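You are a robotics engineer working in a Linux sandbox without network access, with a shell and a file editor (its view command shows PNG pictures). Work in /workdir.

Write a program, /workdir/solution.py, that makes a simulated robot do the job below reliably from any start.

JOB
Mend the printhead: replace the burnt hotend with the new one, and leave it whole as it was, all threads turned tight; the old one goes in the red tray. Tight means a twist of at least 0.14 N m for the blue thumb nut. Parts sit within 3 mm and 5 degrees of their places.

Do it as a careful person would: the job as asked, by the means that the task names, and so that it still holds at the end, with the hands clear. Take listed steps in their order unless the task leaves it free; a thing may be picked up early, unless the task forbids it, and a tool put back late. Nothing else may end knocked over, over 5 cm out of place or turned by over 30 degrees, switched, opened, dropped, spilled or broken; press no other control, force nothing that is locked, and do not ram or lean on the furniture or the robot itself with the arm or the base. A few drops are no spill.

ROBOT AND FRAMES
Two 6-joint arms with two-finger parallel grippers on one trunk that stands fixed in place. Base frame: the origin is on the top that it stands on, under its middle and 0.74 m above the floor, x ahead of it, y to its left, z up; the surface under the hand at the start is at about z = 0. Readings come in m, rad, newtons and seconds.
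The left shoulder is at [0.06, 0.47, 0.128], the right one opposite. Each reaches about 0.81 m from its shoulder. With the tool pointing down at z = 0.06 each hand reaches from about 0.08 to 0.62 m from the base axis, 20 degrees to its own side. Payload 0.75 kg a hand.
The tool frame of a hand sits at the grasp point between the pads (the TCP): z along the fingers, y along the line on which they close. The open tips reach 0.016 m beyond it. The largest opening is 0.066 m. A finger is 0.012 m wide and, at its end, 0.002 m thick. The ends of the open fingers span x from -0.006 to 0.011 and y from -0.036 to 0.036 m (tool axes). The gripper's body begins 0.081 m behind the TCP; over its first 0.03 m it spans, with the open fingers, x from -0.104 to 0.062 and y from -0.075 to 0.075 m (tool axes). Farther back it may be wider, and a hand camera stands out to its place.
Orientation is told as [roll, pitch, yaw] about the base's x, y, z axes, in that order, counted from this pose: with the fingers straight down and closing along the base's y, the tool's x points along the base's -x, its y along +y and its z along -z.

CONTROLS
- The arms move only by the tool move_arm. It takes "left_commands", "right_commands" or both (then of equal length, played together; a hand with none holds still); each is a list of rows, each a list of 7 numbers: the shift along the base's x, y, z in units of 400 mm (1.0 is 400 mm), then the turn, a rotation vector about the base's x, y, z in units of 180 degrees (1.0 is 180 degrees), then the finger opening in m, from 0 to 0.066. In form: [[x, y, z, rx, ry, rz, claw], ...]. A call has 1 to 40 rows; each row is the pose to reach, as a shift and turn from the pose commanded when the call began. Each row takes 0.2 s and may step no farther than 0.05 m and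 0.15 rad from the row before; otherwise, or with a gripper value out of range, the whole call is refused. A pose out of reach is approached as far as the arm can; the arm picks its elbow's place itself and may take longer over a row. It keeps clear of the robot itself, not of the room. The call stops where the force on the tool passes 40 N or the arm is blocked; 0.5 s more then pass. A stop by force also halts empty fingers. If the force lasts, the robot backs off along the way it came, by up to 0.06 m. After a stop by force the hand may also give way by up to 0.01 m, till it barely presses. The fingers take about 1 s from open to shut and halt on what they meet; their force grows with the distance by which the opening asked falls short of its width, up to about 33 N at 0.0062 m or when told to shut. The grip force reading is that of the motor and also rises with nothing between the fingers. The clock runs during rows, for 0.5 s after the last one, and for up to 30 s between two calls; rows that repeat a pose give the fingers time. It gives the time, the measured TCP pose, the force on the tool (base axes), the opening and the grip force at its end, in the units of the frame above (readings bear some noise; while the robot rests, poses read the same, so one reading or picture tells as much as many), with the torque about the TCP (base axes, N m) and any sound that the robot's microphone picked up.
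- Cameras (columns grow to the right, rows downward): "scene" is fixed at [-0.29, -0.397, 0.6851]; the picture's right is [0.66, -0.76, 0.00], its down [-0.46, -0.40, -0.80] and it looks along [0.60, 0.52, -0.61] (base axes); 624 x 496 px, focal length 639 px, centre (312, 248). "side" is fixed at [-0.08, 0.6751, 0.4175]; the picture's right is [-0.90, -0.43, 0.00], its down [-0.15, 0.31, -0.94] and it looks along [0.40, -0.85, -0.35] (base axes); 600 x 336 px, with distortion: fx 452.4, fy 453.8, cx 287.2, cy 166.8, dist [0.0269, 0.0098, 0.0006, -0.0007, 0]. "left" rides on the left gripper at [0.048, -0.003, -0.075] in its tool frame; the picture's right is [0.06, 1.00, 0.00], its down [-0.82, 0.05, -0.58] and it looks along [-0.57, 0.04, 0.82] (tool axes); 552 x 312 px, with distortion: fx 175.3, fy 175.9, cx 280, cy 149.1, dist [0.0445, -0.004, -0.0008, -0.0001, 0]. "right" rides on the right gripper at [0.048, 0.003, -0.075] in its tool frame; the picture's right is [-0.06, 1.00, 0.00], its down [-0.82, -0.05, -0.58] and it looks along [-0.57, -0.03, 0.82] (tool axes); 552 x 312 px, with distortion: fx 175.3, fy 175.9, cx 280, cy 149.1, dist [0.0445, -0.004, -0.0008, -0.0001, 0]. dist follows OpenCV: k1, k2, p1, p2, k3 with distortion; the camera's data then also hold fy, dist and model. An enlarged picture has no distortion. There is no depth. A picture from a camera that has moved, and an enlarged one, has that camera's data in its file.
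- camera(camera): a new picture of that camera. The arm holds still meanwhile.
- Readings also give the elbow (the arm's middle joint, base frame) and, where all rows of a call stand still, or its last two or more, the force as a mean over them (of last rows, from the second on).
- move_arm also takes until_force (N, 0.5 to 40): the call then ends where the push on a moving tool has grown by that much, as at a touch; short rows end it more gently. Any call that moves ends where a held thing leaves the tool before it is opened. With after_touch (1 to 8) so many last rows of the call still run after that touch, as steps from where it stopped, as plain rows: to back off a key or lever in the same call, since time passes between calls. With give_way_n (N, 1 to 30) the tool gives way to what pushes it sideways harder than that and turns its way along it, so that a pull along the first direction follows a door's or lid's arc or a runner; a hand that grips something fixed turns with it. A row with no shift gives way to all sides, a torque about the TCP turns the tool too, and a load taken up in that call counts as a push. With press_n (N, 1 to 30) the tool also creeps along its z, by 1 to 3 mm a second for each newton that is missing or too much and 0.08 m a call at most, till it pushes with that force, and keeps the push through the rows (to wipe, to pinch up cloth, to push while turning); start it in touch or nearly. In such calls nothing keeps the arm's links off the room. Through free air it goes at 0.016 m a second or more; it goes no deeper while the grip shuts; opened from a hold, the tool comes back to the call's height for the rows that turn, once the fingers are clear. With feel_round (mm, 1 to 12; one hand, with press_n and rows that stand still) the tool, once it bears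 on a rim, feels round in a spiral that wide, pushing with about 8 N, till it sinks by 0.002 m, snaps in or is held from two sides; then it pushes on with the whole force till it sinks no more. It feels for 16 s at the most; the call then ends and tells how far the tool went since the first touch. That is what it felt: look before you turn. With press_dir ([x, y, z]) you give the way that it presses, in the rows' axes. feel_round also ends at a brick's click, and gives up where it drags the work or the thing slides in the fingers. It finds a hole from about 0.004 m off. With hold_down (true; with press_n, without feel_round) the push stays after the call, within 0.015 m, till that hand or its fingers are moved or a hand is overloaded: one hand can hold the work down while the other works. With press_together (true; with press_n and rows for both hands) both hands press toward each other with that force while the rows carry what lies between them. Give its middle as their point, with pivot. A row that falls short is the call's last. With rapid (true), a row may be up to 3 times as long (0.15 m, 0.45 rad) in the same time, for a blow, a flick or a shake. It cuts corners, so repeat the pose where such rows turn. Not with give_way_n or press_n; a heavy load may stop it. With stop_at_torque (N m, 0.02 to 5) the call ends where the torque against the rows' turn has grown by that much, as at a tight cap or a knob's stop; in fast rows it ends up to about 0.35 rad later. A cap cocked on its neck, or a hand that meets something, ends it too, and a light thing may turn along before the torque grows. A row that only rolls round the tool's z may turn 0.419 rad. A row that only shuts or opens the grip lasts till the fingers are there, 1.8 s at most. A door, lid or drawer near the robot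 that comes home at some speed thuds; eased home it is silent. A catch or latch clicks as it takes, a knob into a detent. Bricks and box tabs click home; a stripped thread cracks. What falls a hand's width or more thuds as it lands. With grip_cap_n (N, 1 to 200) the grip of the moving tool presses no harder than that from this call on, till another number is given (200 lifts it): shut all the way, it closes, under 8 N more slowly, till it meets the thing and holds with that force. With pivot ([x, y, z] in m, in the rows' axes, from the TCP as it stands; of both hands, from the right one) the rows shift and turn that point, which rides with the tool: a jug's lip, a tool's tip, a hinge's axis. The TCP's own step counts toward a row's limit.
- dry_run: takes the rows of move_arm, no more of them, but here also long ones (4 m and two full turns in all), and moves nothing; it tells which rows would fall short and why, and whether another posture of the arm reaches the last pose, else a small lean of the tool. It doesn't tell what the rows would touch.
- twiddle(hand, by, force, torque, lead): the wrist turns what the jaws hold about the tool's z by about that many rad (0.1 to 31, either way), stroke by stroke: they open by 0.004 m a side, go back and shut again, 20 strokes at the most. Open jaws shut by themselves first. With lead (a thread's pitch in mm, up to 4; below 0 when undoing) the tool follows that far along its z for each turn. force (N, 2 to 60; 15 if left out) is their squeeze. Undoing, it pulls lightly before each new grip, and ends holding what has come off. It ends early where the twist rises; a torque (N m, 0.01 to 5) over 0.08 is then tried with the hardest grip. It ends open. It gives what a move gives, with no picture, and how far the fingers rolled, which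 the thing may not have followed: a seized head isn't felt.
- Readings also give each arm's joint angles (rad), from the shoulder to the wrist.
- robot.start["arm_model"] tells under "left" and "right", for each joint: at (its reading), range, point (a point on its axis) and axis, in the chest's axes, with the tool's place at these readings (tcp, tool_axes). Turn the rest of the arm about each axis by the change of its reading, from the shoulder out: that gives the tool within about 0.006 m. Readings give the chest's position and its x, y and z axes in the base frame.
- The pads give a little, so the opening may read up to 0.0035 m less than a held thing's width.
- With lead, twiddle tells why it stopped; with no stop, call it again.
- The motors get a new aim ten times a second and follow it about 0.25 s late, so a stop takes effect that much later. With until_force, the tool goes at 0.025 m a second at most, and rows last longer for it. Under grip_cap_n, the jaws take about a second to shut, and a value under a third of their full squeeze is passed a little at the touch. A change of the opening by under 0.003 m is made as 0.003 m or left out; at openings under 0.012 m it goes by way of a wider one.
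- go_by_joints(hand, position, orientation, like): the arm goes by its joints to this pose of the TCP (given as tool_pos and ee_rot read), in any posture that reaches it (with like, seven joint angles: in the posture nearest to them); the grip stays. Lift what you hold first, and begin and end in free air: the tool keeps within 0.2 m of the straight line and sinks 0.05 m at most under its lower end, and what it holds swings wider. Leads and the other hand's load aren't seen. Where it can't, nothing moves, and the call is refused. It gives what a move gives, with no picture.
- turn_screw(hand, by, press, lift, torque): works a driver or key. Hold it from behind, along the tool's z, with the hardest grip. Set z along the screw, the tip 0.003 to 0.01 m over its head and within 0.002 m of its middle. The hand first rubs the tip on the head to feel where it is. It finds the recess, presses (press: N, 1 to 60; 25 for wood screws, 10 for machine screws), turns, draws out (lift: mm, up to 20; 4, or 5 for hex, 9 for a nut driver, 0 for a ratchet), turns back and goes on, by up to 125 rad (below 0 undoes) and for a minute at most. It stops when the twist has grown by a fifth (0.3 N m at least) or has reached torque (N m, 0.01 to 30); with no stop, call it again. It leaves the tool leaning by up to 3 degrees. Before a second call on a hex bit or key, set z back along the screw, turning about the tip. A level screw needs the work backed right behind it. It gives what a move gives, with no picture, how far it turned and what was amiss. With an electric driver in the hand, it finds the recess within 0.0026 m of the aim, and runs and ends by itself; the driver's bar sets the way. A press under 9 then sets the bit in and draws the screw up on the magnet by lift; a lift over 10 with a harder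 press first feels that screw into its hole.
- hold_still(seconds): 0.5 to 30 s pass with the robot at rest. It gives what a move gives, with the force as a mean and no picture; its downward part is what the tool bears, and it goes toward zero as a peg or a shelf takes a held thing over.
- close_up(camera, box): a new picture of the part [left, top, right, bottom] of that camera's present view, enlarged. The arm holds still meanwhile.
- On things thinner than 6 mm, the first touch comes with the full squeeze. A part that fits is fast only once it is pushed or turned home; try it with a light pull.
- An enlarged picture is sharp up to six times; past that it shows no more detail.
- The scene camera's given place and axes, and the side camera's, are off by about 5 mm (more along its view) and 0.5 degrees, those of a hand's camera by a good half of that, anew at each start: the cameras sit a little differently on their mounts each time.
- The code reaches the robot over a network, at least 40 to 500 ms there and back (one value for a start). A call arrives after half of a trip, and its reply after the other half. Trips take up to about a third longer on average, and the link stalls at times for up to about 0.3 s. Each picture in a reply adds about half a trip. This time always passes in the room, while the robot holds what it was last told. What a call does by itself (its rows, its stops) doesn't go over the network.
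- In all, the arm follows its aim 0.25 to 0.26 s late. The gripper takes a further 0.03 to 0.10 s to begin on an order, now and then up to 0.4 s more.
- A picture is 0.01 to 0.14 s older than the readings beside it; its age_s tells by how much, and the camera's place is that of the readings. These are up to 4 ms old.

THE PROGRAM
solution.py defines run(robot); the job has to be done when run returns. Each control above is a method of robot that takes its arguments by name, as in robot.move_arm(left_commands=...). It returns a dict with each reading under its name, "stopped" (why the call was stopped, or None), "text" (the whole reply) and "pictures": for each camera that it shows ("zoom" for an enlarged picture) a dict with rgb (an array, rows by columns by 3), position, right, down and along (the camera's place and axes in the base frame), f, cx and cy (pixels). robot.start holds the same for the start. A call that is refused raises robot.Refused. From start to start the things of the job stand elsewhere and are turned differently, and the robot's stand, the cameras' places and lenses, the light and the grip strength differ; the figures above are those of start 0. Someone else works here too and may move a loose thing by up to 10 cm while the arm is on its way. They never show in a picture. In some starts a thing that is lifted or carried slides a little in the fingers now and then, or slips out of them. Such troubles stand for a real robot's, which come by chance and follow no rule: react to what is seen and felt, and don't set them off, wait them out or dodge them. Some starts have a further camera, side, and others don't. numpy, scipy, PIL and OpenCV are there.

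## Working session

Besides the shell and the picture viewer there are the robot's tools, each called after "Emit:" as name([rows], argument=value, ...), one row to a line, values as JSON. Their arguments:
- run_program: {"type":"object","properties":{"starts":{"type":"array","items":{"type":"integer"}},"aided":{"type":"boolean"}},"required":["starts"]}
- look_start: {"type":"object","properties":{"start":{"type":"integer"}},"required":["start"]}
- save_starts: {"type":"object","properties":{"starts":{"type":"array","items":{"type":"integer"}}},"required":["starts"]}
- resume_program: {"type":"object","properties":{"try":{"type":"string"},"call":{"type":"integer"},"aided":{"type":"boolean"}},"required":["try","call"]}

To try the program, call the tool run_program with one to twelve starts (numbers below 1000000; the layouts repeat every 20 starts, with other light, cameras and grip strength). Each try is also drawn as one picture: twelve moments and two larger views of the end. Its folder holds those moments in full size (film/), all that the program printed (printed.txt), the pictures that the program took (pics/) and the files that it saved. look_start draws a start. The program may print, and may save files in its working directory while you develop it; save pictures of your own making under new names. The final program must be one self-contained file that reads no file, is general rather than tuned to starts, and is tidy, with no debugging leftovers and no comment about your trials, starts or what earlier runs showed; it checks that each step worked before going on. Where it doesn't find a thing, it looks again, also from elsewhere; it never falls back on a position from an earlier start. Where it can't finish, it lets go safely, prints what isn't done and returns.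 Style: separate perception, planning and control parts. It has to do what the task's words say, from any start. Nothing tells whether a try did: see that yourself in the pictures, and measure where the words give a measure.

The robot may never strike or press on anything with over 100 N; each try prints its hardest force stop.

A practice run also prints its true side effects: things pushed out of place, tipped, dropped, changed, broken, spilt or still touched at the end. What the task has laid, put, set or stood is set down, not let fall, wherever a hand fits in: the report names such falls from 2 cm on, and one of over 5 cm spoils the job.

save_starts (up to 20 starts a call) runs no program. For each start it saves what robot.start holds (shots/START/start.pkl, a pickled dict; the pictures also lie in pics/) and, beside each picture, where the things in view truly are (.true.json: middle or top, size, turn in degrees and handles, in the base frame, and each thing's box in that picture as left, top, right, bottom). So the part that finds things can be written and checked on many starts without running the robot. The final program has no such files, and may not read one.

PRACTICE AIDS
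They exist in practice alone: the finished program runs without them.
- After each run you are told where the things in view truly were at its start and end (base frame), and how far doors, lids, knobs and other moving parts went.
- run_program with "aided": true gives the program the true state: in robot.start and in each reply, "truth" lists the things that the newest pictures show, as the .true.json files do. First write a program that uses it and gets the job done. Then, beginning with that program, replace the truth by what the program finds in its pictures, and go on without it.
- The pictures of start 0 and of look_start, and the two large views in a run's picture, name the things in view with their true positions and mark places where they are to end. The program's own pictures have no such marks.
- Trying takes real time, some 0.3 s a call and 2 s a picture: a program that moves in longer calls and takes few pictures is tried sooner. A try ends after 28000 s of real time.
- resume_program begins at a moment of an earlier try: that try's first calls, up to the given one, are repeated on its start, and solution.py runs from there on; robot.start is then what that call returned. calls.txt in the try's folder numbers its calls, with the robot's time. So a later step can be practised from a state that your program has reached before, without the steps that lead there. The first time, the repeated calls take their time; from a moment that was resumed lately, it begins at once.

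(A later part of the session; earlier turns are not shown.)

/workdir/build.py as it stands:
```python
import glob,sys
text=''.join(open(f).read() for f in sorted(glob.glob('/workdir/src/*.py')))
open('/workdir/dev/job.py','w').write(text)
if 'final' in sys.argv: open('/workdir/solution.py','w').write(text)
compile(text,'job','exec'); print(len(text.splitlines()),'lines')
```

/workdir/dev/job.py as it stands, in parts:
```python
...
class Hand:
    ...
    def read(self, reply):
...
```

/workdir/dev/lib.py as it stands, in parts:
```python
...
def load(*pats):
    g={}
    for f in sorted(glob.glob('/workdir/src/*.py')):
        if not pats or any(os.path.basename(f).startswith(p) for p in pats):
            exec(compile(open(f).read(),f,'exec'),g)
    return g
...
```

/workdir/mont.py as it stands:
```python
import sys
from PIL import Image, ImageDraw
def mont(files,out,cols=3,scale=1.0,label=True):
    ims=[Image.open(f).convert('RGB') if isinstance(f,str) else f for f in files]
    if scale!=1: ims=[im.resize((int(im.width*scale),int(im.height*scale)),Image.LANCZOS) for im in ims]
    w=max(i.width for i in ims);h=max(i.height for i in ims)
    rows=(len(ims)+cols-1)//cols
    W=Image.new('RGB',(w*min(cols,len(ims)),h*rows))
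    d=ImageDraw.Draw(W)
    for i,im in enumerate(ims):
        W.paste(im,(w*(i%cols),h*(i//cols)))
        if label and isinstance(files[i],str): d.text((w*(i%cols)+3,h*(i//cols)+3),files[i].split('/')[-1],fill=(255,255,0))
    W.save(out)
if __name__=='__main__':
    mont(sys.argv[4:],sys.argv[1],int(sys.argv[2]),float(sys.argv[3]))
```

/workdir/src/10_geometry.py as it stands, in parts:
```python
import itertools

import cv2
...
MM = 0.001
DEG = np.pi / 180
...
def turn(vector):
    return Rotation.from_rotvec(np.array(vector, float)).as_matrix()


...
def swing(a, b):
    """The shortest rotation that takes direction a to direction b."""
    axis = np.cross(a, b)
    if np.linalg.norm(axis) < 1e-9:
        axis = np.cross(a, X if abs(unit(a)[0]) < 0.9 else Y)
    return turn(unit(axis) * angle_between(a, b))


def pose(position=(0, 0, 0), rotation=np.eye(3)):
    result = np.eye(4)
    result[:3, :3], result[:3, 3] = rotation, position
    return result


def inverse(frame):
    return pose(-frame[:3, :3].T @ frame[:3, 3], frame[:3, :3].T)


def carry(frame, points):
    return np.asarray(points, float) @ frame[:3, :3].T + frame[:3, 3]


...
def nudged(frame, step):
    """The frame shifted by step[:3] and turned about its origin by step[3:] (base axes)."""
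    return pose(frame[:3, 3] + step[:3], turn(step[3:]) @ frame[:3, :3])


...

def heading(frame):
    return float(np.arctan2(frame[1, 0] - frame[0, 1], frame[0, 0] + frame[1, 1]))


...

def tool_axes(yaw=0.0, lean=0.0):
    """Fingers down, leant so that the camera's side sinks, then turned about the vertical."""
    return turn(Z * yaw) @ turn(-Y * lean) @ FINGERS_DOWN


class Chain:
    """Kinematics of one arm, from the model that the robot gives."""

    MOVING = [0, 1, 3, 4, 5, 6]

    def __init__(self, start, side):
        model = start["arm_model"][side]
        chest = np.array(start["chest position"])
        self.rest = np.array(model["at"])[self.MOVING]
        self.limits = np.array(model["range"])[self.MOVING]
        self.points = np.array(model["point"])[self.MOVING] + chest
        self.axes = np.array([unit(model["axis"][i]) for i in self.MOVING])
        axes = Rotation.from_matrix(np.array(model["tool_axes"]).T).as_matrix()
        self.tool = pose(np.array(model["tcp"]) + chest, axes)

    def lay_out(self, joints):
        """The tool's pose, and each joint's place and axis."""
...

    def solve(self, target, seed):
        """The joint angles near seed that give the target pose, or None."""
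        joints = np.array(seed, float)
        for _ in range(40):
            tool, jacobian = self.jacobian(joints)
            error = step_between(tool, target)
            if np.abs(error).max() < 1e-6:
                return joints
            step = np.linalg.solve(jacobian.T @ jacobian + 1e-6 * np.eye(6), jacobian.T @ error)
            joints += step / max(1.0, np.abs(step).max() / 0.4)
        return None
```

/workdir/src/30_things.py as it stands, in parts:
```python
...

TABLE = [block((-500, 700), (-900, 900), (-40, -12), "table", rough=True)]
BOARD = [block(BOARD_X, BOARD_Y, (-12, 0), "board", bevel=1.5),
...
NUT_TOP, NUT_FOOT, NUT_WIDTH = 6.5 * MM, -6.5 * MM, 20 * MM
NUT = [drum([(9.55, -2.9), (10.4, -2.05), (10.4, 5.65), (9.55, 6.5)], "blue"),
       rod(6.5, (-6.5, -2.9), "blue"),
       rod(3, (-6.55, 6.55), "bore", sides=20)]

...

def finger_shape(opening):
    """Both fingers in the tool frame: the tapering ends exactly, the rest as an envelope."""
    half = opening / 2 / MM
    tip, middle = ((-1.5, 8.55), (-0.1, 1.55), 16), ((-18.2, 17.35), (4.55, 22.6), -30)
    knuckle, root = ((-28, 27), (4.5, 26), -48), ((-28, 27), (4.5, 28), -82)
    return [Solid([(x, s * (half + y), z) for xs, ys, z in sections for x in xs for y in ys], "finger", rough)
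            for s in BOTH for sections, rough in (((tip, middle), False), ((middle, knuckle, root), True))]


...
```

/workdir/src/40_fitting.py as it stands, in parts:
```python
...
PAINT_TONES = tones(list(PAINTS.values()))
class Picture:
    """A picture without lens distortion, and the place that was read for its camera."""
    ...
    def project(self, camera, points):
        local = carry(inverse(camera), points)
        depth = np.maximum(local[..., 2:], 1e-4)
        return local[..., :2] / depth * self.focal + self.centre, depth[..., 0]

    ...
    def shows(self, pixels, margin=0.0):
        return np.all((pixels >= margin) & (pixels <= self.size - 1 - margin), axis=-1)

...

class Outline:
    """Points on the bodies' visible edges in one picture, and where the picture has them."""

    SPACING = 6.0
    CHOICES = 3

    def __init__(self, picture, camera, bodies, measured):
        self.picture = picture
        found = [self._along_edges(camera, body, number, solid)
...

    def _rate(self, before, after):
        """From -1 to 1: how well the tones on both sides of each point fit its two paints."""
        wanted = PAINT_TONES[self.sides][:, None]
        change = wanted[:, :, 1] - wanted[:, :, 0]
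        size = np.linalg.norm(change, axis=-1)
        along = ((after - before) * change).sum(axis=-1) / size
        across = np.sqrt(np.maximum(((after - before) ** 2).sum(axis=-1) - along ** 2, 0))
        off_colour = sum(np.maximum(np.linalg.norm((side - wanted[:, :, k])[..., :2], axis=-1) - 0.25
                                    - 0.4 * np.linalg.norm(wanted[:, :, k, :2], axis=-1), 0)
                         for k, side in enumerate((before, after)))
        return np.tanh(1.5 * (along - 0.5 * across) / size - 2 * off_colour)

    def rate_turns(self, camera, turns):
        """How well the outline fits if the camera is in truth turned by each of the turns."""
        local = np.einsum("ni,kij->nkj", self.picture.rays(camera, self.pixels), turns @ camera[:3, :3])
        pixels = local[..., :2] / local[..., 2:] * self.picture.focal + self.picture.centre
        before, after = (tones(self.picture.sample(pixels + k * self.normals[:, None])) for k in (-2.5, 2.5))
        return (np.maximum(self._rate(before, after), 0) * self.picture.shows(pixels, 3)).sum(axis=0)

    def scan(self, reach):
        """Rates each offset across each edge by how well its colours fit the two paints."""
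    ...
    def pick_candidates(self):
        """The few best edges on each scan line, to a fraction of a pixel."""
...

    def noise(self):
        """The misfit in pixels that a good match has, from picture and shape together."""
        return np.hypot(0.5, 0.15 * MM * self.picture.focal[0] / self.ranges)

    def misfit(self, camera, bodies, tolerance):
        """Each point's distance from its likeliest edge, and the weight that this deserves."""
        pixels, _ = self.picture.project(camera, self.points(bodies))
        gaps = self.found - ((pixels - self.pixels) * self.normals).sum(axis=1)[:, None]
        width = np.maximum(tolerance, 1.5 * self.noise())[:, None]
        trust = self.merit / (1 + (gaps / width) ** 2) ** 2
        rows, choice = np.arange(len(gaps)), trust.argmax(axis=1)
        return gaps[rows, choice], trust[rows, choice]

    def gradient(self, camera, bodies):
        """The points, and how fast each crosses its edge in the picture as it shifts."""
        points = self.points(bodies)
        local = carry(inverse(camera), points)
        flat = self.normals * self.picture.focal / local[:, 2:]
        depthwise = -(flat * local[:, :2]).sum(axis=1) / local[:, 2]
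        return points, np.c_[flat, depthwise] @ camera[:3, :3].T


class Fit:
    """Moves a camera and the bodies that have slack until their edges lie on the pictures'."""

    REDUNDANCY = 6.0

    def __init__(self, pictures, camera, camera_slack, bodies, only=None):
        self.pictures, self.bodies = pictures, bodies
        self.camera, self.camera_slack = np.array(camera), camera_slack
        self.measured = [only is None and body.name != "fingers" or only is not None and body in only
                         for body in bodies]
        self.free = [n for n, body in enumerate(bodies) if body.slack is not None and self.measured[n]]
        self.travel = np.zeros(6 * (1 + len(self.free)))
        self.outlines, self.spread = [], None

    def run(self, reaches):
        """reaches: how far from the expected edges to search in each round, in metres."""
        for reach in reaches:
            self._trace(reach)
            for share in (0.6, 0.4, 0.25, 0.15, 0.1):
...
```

View /workdir/view/a.png

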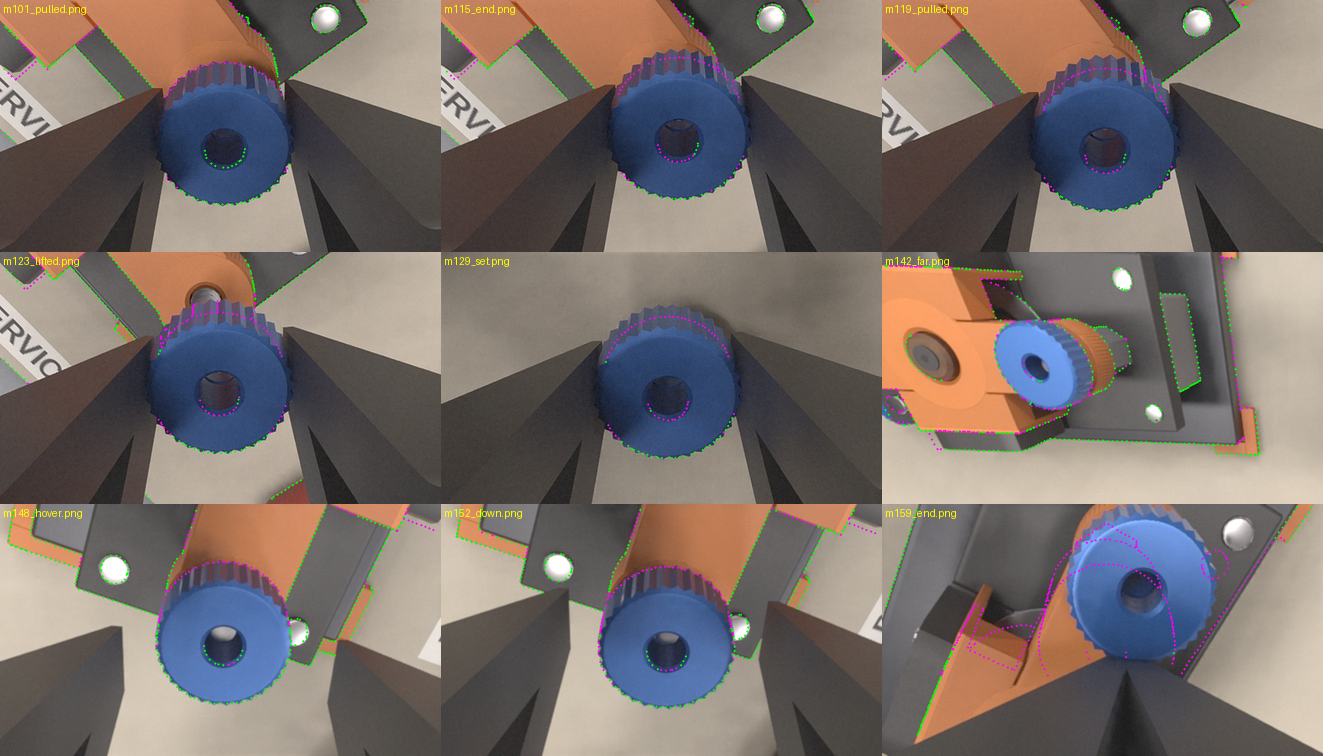

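```bash
cd /workdir; cat > dev/calls.py <<'EOF'
import pickle,glob,sys,numpy as np
np.set_printoptions(precision=1,suppress=True,linewidth=200)
d=glob.glob(f'/workdir/runs/{sys.argv[1]}*')[0]; h=sys.argv[2]; a,b=int(sys.argv[3]),int(sys.argv[4])
for n,name,k,r in pickle.load(open(d+'/log.pkl','rb')):
    if a<=n<=b and h+'_tool_pos' in r:
        print(n,name[:4],len(k.get(h+'_commands',[])),np.array(r[h+'_tool_pos'])*1e3,np.array(r[h+'_ee_rot'])*57.3,'F',r[h+'_wrist_force'],'T',r[h+'_torque'],'w %.1f'%(r[h+'_width']*1e3),r[h+'_grasp_force'],(r['stopped'] or '')[:60],r.get('sound') or '')
EOF
python3 dev/calls.py 018 left 143 175; python3 - <<'EOF'
import pickle
for n,name,k,r in pickle.load(open('/workdir/runs/018_start0/log.pkl','rb')):
    if n in (101,106,115,119,123,129,133,152,159): print(n,[(t['centre'],t['yaw'],t['tilt']) for t in r.get('truth',[]) if 'nut' in t['name']])
EOF
```

```text
143 move 5 [284.8  61.  146.1] [1.1 1.4 1.6] F [-3.5, 7.8, -2.2] T [-0.03, -0.07, -0.09] w 45.1 0.0  
144 move 5 [285.2  59.9 148. ] [  1.   -1.5 107.5] F [-0.3, 1.9, -1.0] T [0.03, 0.06, -0.04] w 30.0 0.1  
145 move 2 [284.   62.7 138.8] [  1.   -1.5 108. ] F [4.6, -9.2, 0.0] T [0.05, 0.02, 0.03] w 30.0 0.1  
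149 move 5 [284.7  61.9 126.6] [  0.8  -0.6 108. ] F [0.7, -1.4, 3.1] T [0.09, 0.01, 0.08] w 30.0 0.1  
153 move 2 [284.6  63.3 122.8] [  0.7  -0.8 107.7] F [2.2, -4.6, 2.1] T [0.03, 0.11, 0.08] w 30.0 0.1  
154 move 2 [284.6  63.6 121.6] [  0.7  -1.  107.4] F [-0.5, 1.3, 0.4] T [-0.05, 0.04, 0.09] w 30.0 0.0  
155 move 1 [284.2  64.1 120.2] [  0.8  -1.3 107.4] F [-1.4, 1.4, 1.7] T [-0.02, 0.04, -0.01] w 19.6 19.4  
156 move 15 [291.7  54.8 125.6] [ -0.7  -2.  -64.1] F [0.8, -3.4, -4.5] T [0.05, 0.1, -0.04] w 0.0 26.2 stopped in row 9 (left hand): the held thing left the tool;  
160 move 1 [289.9  52.5 124.9] [ -0.9  -2.2 -63.5] F [0.3, -2.3, 0.2] T [-0.1, 0.0, 0.12] w 30.0 0.0  
161 move 8 [290.6  60.7 126. ] [  1.2  -0.4 108.9] F [-4.2, 8.2, -1.0] T [0.07, 0.05, -0.06] w 30.2 0.5  
165 move 2 [286.9  66.3 128.5] [  1.7  -2.4 108.9] F [1.9, -2.4, -1.1] T [-0.04, 0.01, 0.14] w 30.0 0.1  
166 move 2 [285.9  64.7 125.6] [  1.5  -2.  108.4] F [2.4, -4.1, 1.9] T [0.03, 0.06, 0.1] w 30.0 0.1  
167 move 2 [285.5  64.6 123.9] [  1.6  -2.  107.5] F [2.3, -4.0, 1.6] T [0.11, -0.01, 0.07] w 30.0 0.1  
168 move 2 [284.3  66.1 120.6] [  1.7  -2.3 107.4] F [3.1, -4.0, 2.2] T [0.09, -0.01, 0.02] w 30.0 0.0  
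169 move 2 [283.9  65.7 120.6] [  1.7  -2.2 107.4] F [2.2, -4.6, -1.3] T [0.03, 0.07, 0.04] w 30.0 0.0  
170 move 1 [284.4  64.7 121.3] [  1.5  -1.9 107.3] F [2.0, -3.6, -0.4] T [-0.1, -0.02, 0.05] w 19.9 17.3  
171 move 15 [298.1  67.4 126. ] [   0.7   -0.9 -150.7] F [2.4, -3.9, 1.4] T [0.1, -0.01, 0.04] w 0.0 0.0 stopped in row 12 (left hand): the held thing left the tool; 
175 move 1 [296.9  68.2 126.2] [   0.3   -0.8 -150.7] F [-0.5, 0.6, -0.1] T [0.12, 0.0, -0.01] w 30.0 0.0  
101 [([0.285, 0.057, 0.108], -90.0, 0), ([0.285, -0.019, 0.115], 85.0, 1)]
106 [([0.285, 0.057, 0.108], -90.0, 0), ([0.285, -0.019, 0.114], 85.0, 0)]
115 [([0.285, 0.057, 0.108], -90.0, 0), ([0.288, -0.019, 0.117], 59.0, 1)]
119 [([0.285, 0.057, 0.108], -90.0, 0), ([0.289, -0.018, 0.122], 59.0, 1)]
123 [([0.285, 0.057, 0.108], -90.0, 0), ([0.289, -0.018, 0.141], 59.0, 1)]
129 [([0.285, 0.057, 0.108], -90.0, 0), ([0.315, -0.08, 0.026], 58.0, 2)]
133 [([0.285, 0.057, 0.108], -90.0, 0), ([0.315, -0.08, 0.019], 57.0, 0)]
152 [([0.285, 0.057, 0.108], -90.0, 0), ([0.315, -0.08, 0.019], 57.0, 0)]
159 [([0.284, 0.069, 0.111], -102.0, 6), ([0.315, -0.08, 0.019], 57.0, 0)]
```

```bash
cd /workdir; ls runs/018_start0/film runs/018_start0/pics | head -30; ls runs/018_start0/pics | grep -E '^1(39|5)' | tr '\n' ' '; python3 dev/calls.py 018 right 20 40;  python3 dev/calls.py 010 right 27 45
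```

```text
runs/018_start0/film:
00_0s.png
01_18s.png
02_35s.png
03_53s.png
04_72s.png
05_90s.png
06_115s.png
07_138s.png
08_166s.png
09_197s.png
10_232s.png
11_269s.png

runs/018_start0/pics:
000_left.json
000_left.png
000_right.json
000_right.png
000_scene.json
000_scene.png
000_side.json
000_side.png
006_right.json
006_right.png
007_zoom.json
007_zoom.png
008_right.json
008_right.png
009_zoom.json
150_right.json 150_right.png 151_zoom.json 151_zoom.png 154_right.json 154_right.png 155_zoom.json 155_zoom.png 21 move 2 [280.5 -11.7 125.2] [   2.3    1.9 -103.1] F [-3.3, -7.9, -1.3] T [-0.07, -0.02, -0.04] w 30.0 0.0  
22 move 2 [281.3 -10.4 125.3] [   2.3    2.3 -103.1] F [0.6, 2.4, 0.4] T [-0.06, 0.0, 0.02] w 30.0 0.1  
23 move 1 [281.  -11.2 125.4] [   2.3    2.1 -103. ] F [1.1, 4.6, 1.9] T [-0.16, 0.09, -0.03] w 19.6 18.9  
24 move 15 [280.4 -10.6 125.9] [   1.2    3.  -126.3] F [-0.3, 3.6, 2.4] T [-0.09, -0.08, -0.05] w 19.3 18.2  
28 move 1 [280.8 -10.8 125.9] [   1.3    3.1 -125.8] F [-1.1, -1.3, -0.5] T [0.05, 0.01, -0.01] w 30.5 0.0  
29 move 15 [280.5 -10.8 126.3] [   2.4    2.3 -103.2] F [-3.1, -7.3, -1.4] T [0.1, -0.02, 0.05] w 30.5 0.1  
33 move 2 [281.7 -12.  125. ] [   2.7    2.1 -102.9] F [1.6, 4.0, 1.4] T [0.0, -0.01, -0.06] w 30.5 0.0  
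34 move 2 [280.9 -12.7 124.7] [   2.6    1.8 -102.8] F [0.9, 2.9, 0.8] T [-0.02, 0.01, -0.04] w 30.5 0.1  
35 move 1 [280.8 -11.8 124.8] [   2.3    2.1 -102.9] F [1.3, 2.1, 0.7] T [0.08, 0.0, -0.06] w 19.6 18.1  
36 move 15 [280.3 -11.5 125.2] [   1.2    2.9 -126.3] F [2.4, 5.0, 0.5] T [0.05, -0.02, -0.08] w 19.6 17.9  
40 move 1 [279.5 -12.5 125.3] [   1.3    2.6 -125.7] F [0.4, 1.9, -0.1] T [0.06, -0.03, -0.06] w 29.7 0.0  
27 move 1 [280.7 -12.1 122.9] [   2.5    2.1 -102.5] F [-2.1, -1.8, -0.2] T [0.13, -0.15, 0.01] w 19.6 19.0  
28 move 3 [283.1 -11.3 123. ] [  3.5  -0.6 -50. ] F [-1.6, -2.2, -1.2] T [-0.01, -0.1, -0.12] w 19.6 18.8  
32 move 3 [283.9  -9.  122.9] [ 1.9 -3.5  7. ] F [-2.0, 0.2, 0.5] T [0.19, -0.1, -0.09] w 19.6 18.8  
36 move 3 [282.1  -7.3 123.4] [-1.8 -3.7 64.6] F [1.3, 6.2, 2.8] T [0.06, 0.12, -0.09] w 19.6 18.6  
40 move 3 [279.7  -7.7 123.2] [ -3.7  -0.4 122.1] F [1.3, 7.2, 5.3] T [0.06, -0.04, -0.1] w 19.6 18.9  
44 move 3 [278.7  -9.8 123.4] [ -1.7   2.7 179.5] F [0.1, 5.1, 6.8] T [-0.06, 0.1, -0.13] w 19.6 19.0  
```

```bash
cd /workdir; ls runs/018_start0/pics/*left.png | head -8 | tr '\n' ' '; cat > dev/t7.py <<'EOF'
from h import *
import json,glob
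from mont import mont
def lp(f):
    d=json.load(open(f[:-3]+'json')); d['rgb']=np.array(Image.open(f).convert('RGB')); return d
fs=sorted(glob.glob('/workdir/runs/018_start0/pics/*.png')); k=[i for i,f in enumerate(fs) if f.endswith('left.png')][1:]
mont([fs[k[0]+1],fs[k[3]],fs[k[3]+1],fs[k[4]],fs[k[4]+1],'/workdir/runs/018_start0/film/09_197s.png'],'/workdir/view/a.png',3,0.8)
EOF
cd dev; python3 t7.py
```

```text
runs/018_start0/pics/000_left.png runs/018_start0/pics/161_left.png runs/018_start0/pics/163_left.png runs/018_start0/pics/169_left.png runs/018_start0/pics/174_left.png runs/018_start0/pics/182_left.png runs/018_start0/pics/187_left.png runs/018_start0/pics/198_left.png 
```

View /workdir/view/a.png

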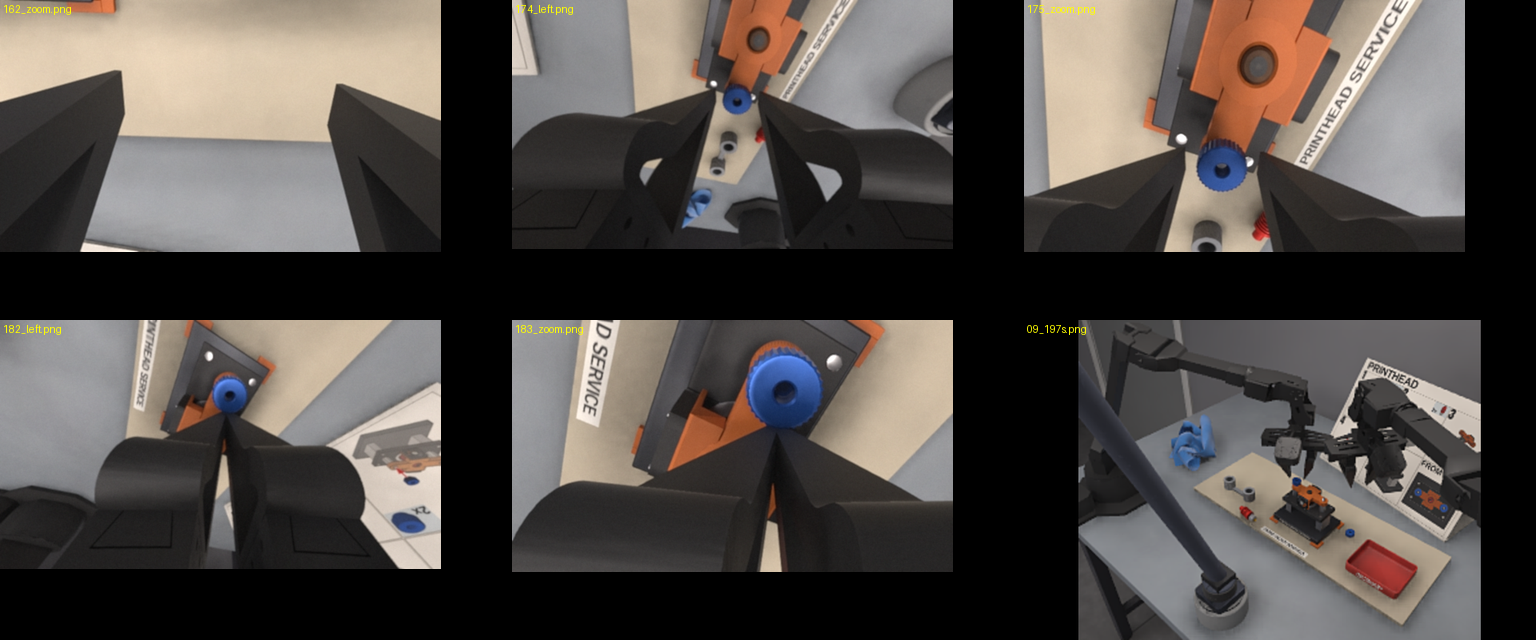

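```bash
cd /workdir; python3 dev/calls.py 018 right 134 136; python3 dev/calls.py 018 right 155 156; python3 - <<'EOF'
import pickle
for n,name,k,r in pickle.load(open('/workdir/runs/018_start0/log.pkl','rb')):
    if n in (134,135): print(n,{a:b for a,b in r.items() if not a.startswith('left') and a not in('text','truth','chest position','chest axes','right_elbow')})
EOF
```

```text
134 move 5 [309.1 -74.8 160.5] [   3.1    4.2 -126.2] F [0.0, 0.7, -4.0] T [0.05, -0.02, -0.1] w 32.5 0.0  
135 move 22 [308.6 -76.6 175.4] [   3.2    4.6 -126.3] F [2.0, 4.9, -0.3] T [0.05, -0.01, -0.34] w 32.5 0.1  
136 move 0 [308.4 -76.6 175.9] [   3.2    4.7 -126.3] F [2.9, 4.2, -0.2] T [0.1, 0.02, -0.33] w 32.5 0.0  
155 move 0 [308.  -76.9 178.2] [   3.7    5.  -126. ] F [2.0, 3.5, -0.5] T [0.03, 0.01, -0.27] w 32.5 0.1  
156 move 0 [306.9 -77.8 181. ] [   3.6    5.2 -126. ] F [-0.9, -0.9, -0.9] T [-0.04, 0.02, -0.01] w 32.5 0.0 stopped in row 9 (left hand): the held thing left the tool;  
134 {'stopped': None, 'clock': 153.2, 'right_tool_pos': [0.3091, -0.0748, 0.1605], 'right_ee_rot': [0.054, 0.073, -2.203], 'right_wrist_force': [0.0, 0.7, -4.0], 'right_torque': [0.05, -0.02, -0.1], 'right_width': 0.0325, 'right_grasp_force': 0.0, 'right_joint angles': [1.035, 0.337, 0.0, 1.34, -0.063, 1.396, -3.035], "right joints allow a turn about the tool's z of": [6.109, 0.0]}
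135 {'stopped': None, 'clock': 154.6, 'right_tool_pos': [0.3086, -0.0766, 0.1754], 'right_ee_rot': [0.056, 0.08, -2.204], 'right_wrist_force': [2.0, 4.9, -0.3], 'right_torque': [0.05, -0.01, -0.34], 'right_width': 0.0325, 'right_grasp_force': 0.1, 'right_joint angles': [1.035, 0.319, 0.0, 1.318, -0.065, 1.429, -3.035], 'right hand out of reach, approached as far as the arm can': 'row 3 (row 3: joint 6 at its end (1 is at the shoulder); short by 0.015 m and 0.087 rad)', "right joints allow a turn about the tool's z of": [6.109, 0.0]}
```

```bash
cd /workdir
cd dev; cat > t7.py <<'EOF'
from h import *
import json,glob
from mont import mont
fs=sorted(glob.glob('/workdir/runs/018_start0/pics/*.png')); k=[i for i,f in enumerate(fs) if f.endswith('left.png')][1:]
r=[i for i,f in enumerate(fs) if f.endswith('right.png')]
def c(f,box,s=2): return Image.fromarray(np.clip((np.array(Image.open(f).convert('RGB'))/255.)**0.7*255,0,255).astype(np.uint8)).crop(box).resize(((box[2]-box[0])*s,(box[3]-box[1])*s),Image.BICUBIC)
rr=[i for i in r if i<k[0]]
mont([c(fs[k[3]+2],(150,40,410,300)),c(fs[k[1]+1],(150,20,410,280)),c(fs[rr[-4]+1],(130,20,390,280))],'/workdir/view/a.png',3,1)
EOF
python3 t7.py
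```

```text
(no output)
```

View /workdir/view/a.png

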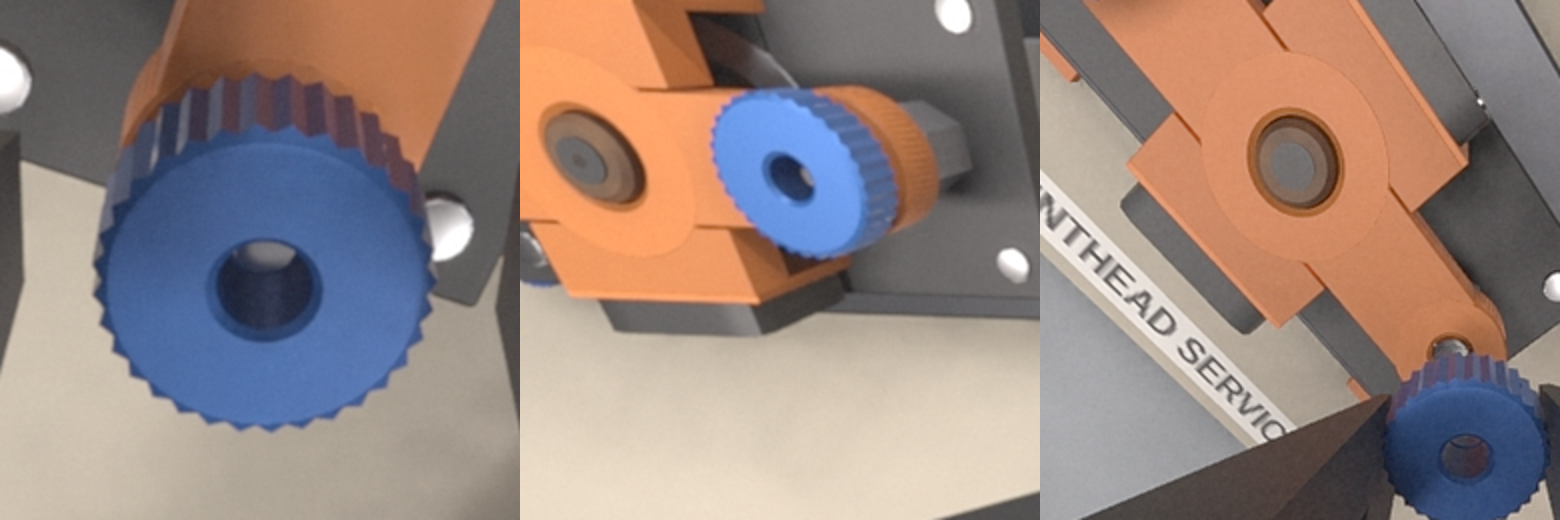

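```bash
cd /workdir; cp -r src src_old1; python3 - <<'EOF'
import re
s=open('src/10_geometry.py').read()
s=s.replace("import itertools\n","import functools\nimport itertools\nfrom collections import namedtuple\n")
s=s.replace('''def heading(frame):
    return float(np.arctan2(frame[1, 0] - frame[0, 1], frame[0, 0] + frame[1, 1]))
''','''def spun(frame, angle):
    """The frame turned about its own z."""
    return frame @ pose(rotation=turn(Z * angle))


def wrapped(angle):
    return (angle + np.pi) % (2 * np.pi) - np.pi
''')
a=s.index('def tool_axes('); b=s.index('class Chain')
s=s[:a]+s[b:]
s=s.replace('''    def solve(self, target, seed):''','''    def posture(self, target):
        """The joint angles for a pose with the elbow up and the wrist bent down, or None."""
        wrist = carry(target @ inverse(self.tool), self.points[4])
        if np.linalg.norm(wrist - self.points[1]) > self.span:
            return None
        now, then = (point - self.points[0] for point in (self.points[4], wrist))
        seed = self.rest.copy()
        seed[0] += wrapped(np.arctan2(then[1], then[0]) - np.arctan2(now[1], now[0])) * self.axes[0, 2]
        joints = self.solve(target, seed)
        if joints is not None:
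            if wrapped(joints[4]) < 0:
                joints[3:] = joints[3] + np.pi, -joints[4], joints[5] + np.pi
            joints[3:] = wrapped(joints[3:])
        return joints

    def solve(self, target, seed):''')
s=s.replace('''        self.tool = pose(np.array(model["tcp"]) + chest, axes)
''','''        self.tool = pose(np.array(model["tcp"]) + chest, axes)
        self.span = np.linalg.norm(self.points[[2, 4]] - self.points[[1, 2]], axis=1).sum()
''')
open('src/10_geometry.py','w').write(s)
EOF
cat > src/20_solids.py <<'EOF'


# ======================================================================================
# Shapes: every thing is a few convex solids, each of one paint
# ======================================================================================

PAINTS = {
    "nothing": (128, 128, 128), "robot": (28, 27, 27), "table": (115, 120, 130),
    "board": (160, 148, 125), "grey": (100, 100, 105), "black": (45, 45, 48),
    "steel": (135, 135, 138), "burnt": (58, 44, 35), "orange": (185, 95, 42),
    "blue": (35, 70, 150), "red": (160, 40, 38), "bore": (14, 20, 40), "brass": (170, 130, 45),
}
PAINT = {name: index for index, name in enumerate(PAINTS)}
ROUGH = np.inf
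FAR = 0.03


class Solid:
    """The convex hull of some corners, true to the real thing within error (both in mm)."""

    def __init__(self, corners, paint, error=0.15):
        self.corners = np.array(corners, float) * MM
        self.paint, self.error = PAINT[paint], error * MM
        hull = ConvexHull(self.corners)
        self.planes = hull.equations[np.unique(hull.equations.round(7), axis=0, return_index=True)[1]]
        self.middle = (self.corners.min(axis=0) + self.corners.max(axis=0)) / 2
        self.radius = np.linalg.norm(self.corners - self.middle, axis=1).max()
        face, corner = np.nonzero(hull.neighbors > np.arange(len(hull.neighbors))[:, None])
        normals = hull.equations[np.c_[face, hull.neighbors[face, corner]], :3]
        ends = np.c_[hull.simplices[face, (corner + 1) % 3], hull.simplices[face, (corner + 2) % 3]]
        flatness = (normals[:, 0] * normals[:, 1]).sum(axis=1)
        self.edges, self.edge_normals = ends[flatness < 0.99999], normals[flatness < 0.99999]

    @functools.cached_property
    def skin(self):
        """Points along the edges, the closer together the smaller the solid is."""
        spacing = max(2 * MM, self.radius / 10)
        points = np.concatenate([np.linspace(a, b, int(np.linalg.norm(b - a) / spacing) + 2)
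                                 for a, b in self.corners[self.edges]])
        return points[np.unique((points / spacing).round(), axis=0, return_index=True)[1]]

    def entry(self, origin, rays):
        """How far each unit ray goes before it enters the solid (inf where it misses)."""
        result = np.full(len(rays), np.inf)
        offset = self.middle - origin
        near = np.flatnonzero(offset @ offset - (rays @ offset) ** 2 < self.radius ** 2)
        slope = rays[near] @ self.planes[:, :3].T
        reach = -(self.planes[:, :3] @ origin + self.planes[:, 3]) / (slope + 1e-15)
        enter = np.where(slope < 0, reach, -np.inf).max(axis=1)
        leave = np.where(slope < 0, np.inf, reach).min(axis=1)
        hit = (enter < leave) & (enter > 0)
        result[near[hit]] = enter[hit]
        return result

    def distance(self, points):
        """A lower bound on how near the points come, below zero inside and FAR at most."""
        near = points[((points - self.middle) ** 2).sum(axis=1) < (self.radius + FAR) ** 2]
        return (near @ self.planes[:, :3].T + self.planes[:, 3]).max(axis=1).min(initial=FAR)


def block(xs, ys, zs, paint, bevel=0.0, **error):
    corners = np.array(list(itertools.product(xs, ys, zs)), float)
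    if bevel:
        inward = np.sign(corners.mean(axis=0) - corners) * bevel
        corners = np.concatenate([corners + inward * (1 - axis) for axis in (X, Y, Z)])
    return Solid(corners, paint, **error)


def drum(profile, paint, at=(0, 0), sides=36, **error):
    """A solid of revolution about z from (radius, height) pairs."""
    angles = np.arange(sides) * 2 * np.pi / sides
    return Solid([(at[0] + radius * np.cos(a), at[1] + radius * np.sin(a), height)
                  for radius, height in profile for a in angles], paint, **error)


def rod(radius, zs, paint, at=(0, 0), sides=36, **error):
    return drum([(radius, z) for z in zs], paint, at, sides, **error)


def slab(half_x, half_y, corner, zs, paint):
    """A block with rounded upright edges."""
    angles = (np.arange(20) + 0.5) * np.pi / 10
    reach = corner / np.cos(np.pi / 20)
    return Solid([(np.sign(np.cos(a)) * (half_x - corner) + reach * np.cos(a),
                   np.sign(np.sin(a)) * (half_y - corner) + reach * np.sin(a), z)
                  for a in angles for z in zs], paint)


class Body:
    """A shape at its believed pose.

    slack is how far that belief may be off (three shifts, three turns, base axes); a body
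    without slack is taken as known.
    """

    def __init__(self, name, solids, frame, slack=None):
        self.name, self.solids, self.pose, self.slack = name, solids, np.array(frame), slack
        self.radius = max(np.linalg.norm(solid.middle) + solid.radius for solid in solids)

    def at(self, frame):
        return Body(self.name, self.solids, frame, self.slack)

    @property
    def position(self):
        return self.pose[:3, 3].copy()

    @property
    def axis(self):
        return self.pose[:3, 2].copy()

    @functools.cached_property
    def skin(self):
        return np.concatenate([solid.skin for solid in self.solids])

    def entry(self, origin, rays):
        """Range and paint of what each ray meets first on this body."""
        local_origin, local_rays = carry(inverse(self.pose), origin), rays @ self.pose[:3, :3]
        ranges = np.array([solid.entry(local_origin, local_rays) for solid in self.solids])
        first = ranges.argmin(axis=0)
        return ranges.min(axis=0), np.array([solid.paint for solid in self.solids])[first]

    def distance(self, points):
        local = carry(inverse(self.pose), points)
        local = local[(local ** 2).sum(axis=1) < (self.radius + FAR) ** 2]
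        return min(solid.distance(local) for solid in self.solids) if len(local) else FAR


def gap(bodies, others):
    """How near two sets of bodies come to each other, FAR at most."""
    pairs = [(a, b) for a in bodies for b in others
             if np.linalg.norm(a.position - b.position) < a.radius + b.radius + FAR]
    return min((b.distance(carry(a.pose, a.skin)) for pair in pairs for a, b in (pair, pair[::-1])), default=FAR)


def slack(shift_mm, turn_deg, rise_mm=None, tilt_deg=None):
    """Uncertainty of a pose; height and tilt may be known better or worse than the rest."""
    rise_mm = shift_mm if rise_mm is None else rise_mm
    tilt_deg = turn_deg if tilt_deg is None else tilt_deg
    return np.r_[np.array([shift_mm, shift_mm, rise_mm]) * MM,
                 np.array([tilt_deg, tilt_deg, turn_deg]) * DEG]


def cast(bodies, origin, rays):
    """Range, paint and body number of what each ray meets first."""
    ranges, paints = map(np.array, zip(*(body.entry(origin, rays) for body in bodies)))
    owner = ranges.argmin(axis=0)
    nearest = ranges.min(axis=0)
    paint = np.where(np.isinf(nearest), PAINT["nothing"], paints[owner, np.arange(len(rays))])
    return nearest, paint, np.where(np.isinf(nearest), -1, owner)
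EOF
python3 - <<'EOF'
s=open('/workdir/src/30_things.py').read()
s=s.replace("rough=True","error=ROUGH").replace('"finger"','"robot"')
s=s.replace('''NUT = [drum([(9.55, -2.9), (10.4, -2.05), (10.4, 5.65), (9.55, 6.5)], "blue"),
       rod(6.5, (-6.5, -2.9), "blue"),
       rod(3, (-6.55, 6.55), "bore", sides=20)]''','''NUT = [drum([(9.95, -2.5), (10.25, -1.5), (10.25, 4.9), (9.95, 5.9), (9.4, 6.5)], "blue", error=0.3),
       rod(6.5, (-6.5, -2.5), "blue"),
       *(rod(3, (s * 6.5, s * 6.55), "bore", sides=20, error=0.25) for s in BOTH)]''')
a=s.index('def finger_shape')
s=s[:a]+'''@functools.lru_cache(maxsize=64)
def finger_shape(opening):
    """Both fingers in the tool frame: the tapering ends exactly, the rest as an envelope."""
    half = opening / 2 / MM
    tip, middle = ((-1.5, 8.55), (-0.1, 1.55), 16), ((-18.2, 17.35), (4.55, 22.6), -30)
    knuckle, root = ((-28, 27), (4.5, 26), -48), ((-28, 27), (4.5, 28), -82)
    return [Solid([(x, s * (half + y), z) for xs, ys, z in sections for x in xs for y in ys], "robot", error)
            for s in BOTH for sections, error in (((tip, middle), 0.15), ((middle, knuckle, root), ROUGH))]


GRIPPER = [block((-36, 36), (-75, 75), (-108, -81), "robot", error=ROUGH),
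           block((-32, 32), (-32, 32), (-225, -108), "robot", error=ROUGH),
           block((30, 63), (-10, 10), (-92, -64), "robot", error=ROUGH),
           block((-118, -30), (-23, 23), (-146, -102), "robot", error=ROUGH)]
FOREARM = [rod(32, (-20, 320), "robot", sides=12, error=ROUGH)]
TRUNK = [rod(46, (0, 36), "grey", sides=16, error=ROUGH),
         rod(44, (36, 95), "robot", sides=16, error=ROUGH),
         *(rod(22, (z, z + 150), "robot", sides=12, error=ROUGH) for z in range(95, 900, 150))]
'''
open('/workdir/src/30_things.py','w').write(s)

s=open('/workdir/src/40_fitting.py').read()
a=s.index('class Outline:')
s=s[:a]+'''class View:
    """Pictures from one place of a camera, and how far off the belief in that place may be."""

    def __init__(self, name, pictures, camera, slack, blinds=()):
        self.name, self.pictures, self.slack = name, pictures, slack
        self.pose, self.blinds = np.array(camera), list(blinds)

    @property
    def position(self):
        return self.pose[:3, 3].copy()


class Outline:
    """Points on the bodies' visible edges in one picture, and where the picture has them."""

    SPACING = 6.0
    CHOICES = 3

    def __init__(self, view, picture, bodies, others):
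        self.view, self.picture, self.bodies = view, picture, bodies
        found = [self._along_edges(body, number, solid) for number, body in enumerate(bodies)
                 for solid in body.solids if solid.error < ROUGH]
        self.local, self.owner, self.paint, self.error, self.pixels, self.normals = map(np.concatenate, zip(*found))
        self._keep_visible([*bodies, *others, *view.blinds])

    def __len__(self):
        return len(self.owner)

    def _along_edges(self, body, number, solid):
        camera = self.view.pose
        eye = carry(inverse(body.pose), self.view.position)
        ends = solid.corners[solid.edges]
        facing = np.einsum("efk,ek->ef", solid.edge_normals, eye - ends[:, 0]) > 0
        ends = ends[facing[:, 0] != facing[:, 1]]
        _, depth = self.picture.project(camera, carry(body.pose, ends))
        lengths = np.linalg.norm(ends[:, 1] - ends[:, 0], axis=1)
        counts = np.minimum(lengths * self.picture.focal[0] / np.maximum(depth.mean(axis=1), 0.05)
                            / self.SPACING, 300)
        total = np.r_[0, np.cumsum(counts)]
        marks = np.arange(0.5, total[-1])
        edge = np.searchsorted(total, marks) - 1
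        span = ends[edge, 1] - ends[edge, 0]
        local = ends[edge, 0] + span * ((marks - total[edge]) / counts[edge])[:, None]
        pixels, depth = self.picture.project(camera, carry(body.pose, local))
        ahead, _ = self.picture.project(camera, carry(body.pose, local + 1e-3 * span))
        normals = (ahead - pixels)[:, ::-1] * [1, -1]
        normals /= np.linalg.norm(normals, axis=1, keepdims=True) + 1e-12
        keep = self.picture.shows(pixels, 4) & (depth > 0.02)
        labels = (np.full(keep.sum(), value) for value in (number, solid.paint, solid.error))
        return local[keep], *labels, pixels[keep], normals[keep]

    def _keep_visible(self, scene):
        """Keeps the points that nothing hides and that part two paints of some contrast."""
        eye = self.view.position
        offsets = np.array([0, -0.5, 0.5, -2.0, 2.0])[:, None, None] * self.normals
        rays = self.picture.rays(self.view.pose, (self.pixels + offsets).reshape(-1, 2))
        ranges, paints, _ = (values.reshape(5, -1) for values in cast(scene, eye, rays))
        self.ranges = np.linalg.norm(self.points() - eye, axis=1)
        self.sides = paints[1:3].T
        contrast = np.linalg.norm(PAINT_TONES[paints[2]] - PAINT_TONES[paints[1]], axis=1)
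        by_robot = (paints == PAINT["robot"]).any(axis=0) & (self.paint != PAINT["robot"])
        keep = ((ranges[0] > self.ranges - 0.3 * MM) & (contrast > 0.2) & ~by_robot
                & (paints[1] == paints[3]) & (paints[2] == paints[4])
                & (paints[1:3] == self.paint).any(axis=0) & (paints != PAINT["nothing"]).all(axis=0))
        for name in ("local", "owner", "paint", "error", "pixels", "normals", "sides", "ranges"):
            setattr(self, name, getattr(self, name)[keep])

    def points(self):
        frames = np.array([body.pose for body in self.bodies])[self.owner]
        return np.einsum("nij,nj->ni", frames[:, :3, :3], self.local) + frames[:, :3, 3]

    def belongs_to(self, bodies):
        return np.array([body in bodies for body in self.bodies])[self.owner]

'''+s[s.index('    def _rate(self'):s.index('    def noise(self)')].replace("def rate_turns(self, camera, turns):","def rate_turns(self, turns):").replace('''        local = np.einsum("ni,kij->nkj", self.picture.rays(camera''','''        camera = self.view.pose
        local = np.einsum("ni,kij->nkj", self.picture.rays(camera''')+'''    def noise(self):
        """The misfit in pixels that a good match has, from picture and shape together."""
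        return np.hypot(0.5, self.error * self.picture.focal[0] / self.ranges)

    def misfit(self, tolerance=0.0):
        """Each point's distance from its likeliest edge, and the weight that this deserves."""
        pixels, _ = self.picture.project(self.view.pose, self.points())
        gaps = self.found - ((pixels - self.pixels) * self.normals).sum(axis=1)[:, None]
        width = np.maximum(tolerance, 1.5 * self.noise())[:, None]
        trust = self.merit / (1 + (gaps / width) ** 2) ** 2
        rows, choice = np.arange(len(gaps)), trust.argmax(axis=1)
        return gaps[rows, choice], trust[rows, choice]

    def effect(self, pivot):
        """How fast each point crosses its edge in the picture as it shifts, or turns about pivot."""
        points = self.points()
        local = carry(inverse(self.view.pose), points)
        flat = self.normals * self.picture.focal / local[:, 2:]
        depthwise = -(flat * local[:, :2]).sum(axis=1) / local[:, 2]
        gradient = np.c_[flat, depthwise] @ self.view.pose[:3, :3].T
        return np.c_[gradient, np.cross(points - pivot, gradient)]


class Fit:
    """Moves the cameras and bodies that have slack until the edges lie on the pictures'.

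    The others only hide things and give them a background; riders move with the first camera.
    """

    REDUNDANCY = 6.0

    def __init__(self, views, bodies, others=(), riders=()):
        self.views, self.bodies, self.others, self.riders = views, list(bodies), others, riders
        self.travel, self.spread, self.outlines = {}, {}, []

    def run(self, reaches):
        """reaches: how far from the expected edges to search in each round, in metres."""
        for reach in reaches:
            self._trace(reach)
            for share in (0.6, 0.4, 0.25, 0.15, 0.1):
                self._improve(share)
        return self

    def search(self, spread):
        """Turns the first camera to where its first picture fits best, for a start far off."""
        view = self.views[0]
        standing = [body for body in self.bodies if body not in self.riders]
        outline = Outline(view, view.pictures[0], standing, [*self.others, *self.riders])
        if len(outline):
            grid = list(itertools.product(np.linspace(-spread, spread, 15), repeat=3))
            turns = Rotation.from_rotvec(grid).as_matrix()
            ratings = np.concatenate([outline.rate_turns(part) for part in np.array_split(turns, 8)])
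            self._move(view, np.r_[0, 0, 0, grid[ratings.argmax()]])
        return self

    def _trace(self, reach):
        self.outlines = list(filter(len, (Outline(view, picture, self.bodies, self.others)
                                          for view in self.views for picture in view.pictures)))
        for outline in self.outlines:
            pixels = reach * outline.picture.focal[0] / np.median(outline.ranges)
            outline.scan(int(np.clip(pixels, 3, 80)))
            outline.pick_candidates()

    def _improve(self, share):
        """One robust Gauss-Newton step."""
        free = [thing for thing in (*self.views, *self.bodies) if thing.slack is not None]
        limits = np.concatenate([thing.slack for thing in free])
        normal = np.diag(1 / np.maximum(limits, 1e-8) ** 2)
        pull = -normal @ np.concatenate([self.travel.setdefault(thing, np.zeros(6)) for thing in free])
        for outline in self.outlines:
            gaps, trust = outline.misfit(share * outline.offsets[-1])
            rows = np.zeros((len(gaps), len(limits)))
            for k, thing in enumerate(free):
                carried = self.riders if thing is self.views[0] else [thing]
                moved = outline.belongs_to(carried) * 1.0 - (thing is outline.view)
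                if moved.any():
                    rows[:, 6 * k:6 * k + 6] = outline.effect(thing.position) * moved[:, None]
            weight = trust / outline.noise() ** 2 / self.REDUNDANCY
            normal += rows.T @ (rows * weight[:, None])
            pull += rows.T @ (weight * gaps)
        covariance = np.linalg.inv(normal)
        self.spread = dict(zip(free, np.sqrt(np.diag(covariance)).reshape(-1, 6)))
        for thing, step in zip(free, (covariance @ pull).reshape(-1, 6)):
            self.travel[thing] += step
            self._move(thing, step)

    def _move(self, thing, step):
        motion = nudged(thing.pose, step) @ inverse(thing.pose)
        for moved in (thing, *(self.riders if thing is self.views[0] else ())):
            moved.pose = motion @ moved.pose

    def support(self, bodies, view=None):
        """How many of these bodies' edge points lie on a real edge, and how many there are."""
        good = total = 0
        for outline in self.outlines:
            if view in (None, outline.view):
                mine = outline.belongs_to(bodies)
                good += np.sum(mine & (np.abs(outline.misfit()[0]) < 2.5 * outline.noise()))
                total += mine.sum()
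        return int(good), int(total)

    def confirms(self, bodies, view=None, share=0.45, least=12):
        good, total = self.support(bodies, view)
        return good >= max(least, share * total)
'''
open('/workdir/src/40_fitting.py','w').write(s)
EOF
python3 build.py; cat > dev/t8.py <<'EOF'
from h import *
from mont import mont
ims=[]
for s in (11,13,0,5):
    st=pickle.load(open(f'/workdir/shots/{s}/start.pkl','rb')); p=Picture(st['pictures']['scene']); im=p.rgb.copy()
    K=Chain(st,'right'); T,pts,_=K.lay_out(K.rest)
    for S,F in [(x,np.eye(4)) for x in TRUNK]+[(x,T) for x in GRIPPER]+[(FOREARM[0],pose(pts[4],swing(Z,pts[2]-pts[4])))]:
        uv,d=p.project(p.read_pose,carry(F,S.corners))
        if d.min()>0.05: cv2.polylines(im,[cv2.convexHull(uv.round().astype(np.int32))],True,(0,255,0),1)
    ims.append(Image.fromarray(im))
    print(p.read_pose[:3,3],K.span,K.limits.T,K.posture(T)-K.rest)
mont(ims,'/workdir/view/a.png',2,1)
EOF
cd dev; python3 t8.py
```

```text
843 lines
[-0.13  0.53  0.79] 0.6058494909464625 [[-3.05 -1.82  0.03 -3.05 -1.83 -3.05]
 [ 3.05  1.22  3.11  3.05  2.2   3.05]] [0. 0. 0. 0. 0. 0.]
[-0.12 -0.55  0.71] 0.6058637322857989 [[-3.05 -1.82  0.03 -3.05 -1.83 -3.05]
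 [ 3.05  1.22  3.11  3.05  2.2   3.05]] [ 0.  0.  0.  0. -0.  0.]
[-0.29 -0.4   0.69] 0.6058407772627104 [[-3.05 -1.82  0.03 -3.05 -1.83 -3.05]
 [ 3.05  1.22  3.11  3.05  2.2   3.05]] [0. 0. 0. 0. 0. 0.]
[-0.28 -0.39  0.67] 0.6058924936892929 [[-3.05 -1.82  0.03 -3.05 -1.83 -3.05]
 [ 3.05  1.22  3.11  3.05  2.2   3.05]] [ 0.  0.  0. -0. -0.  0.]
```

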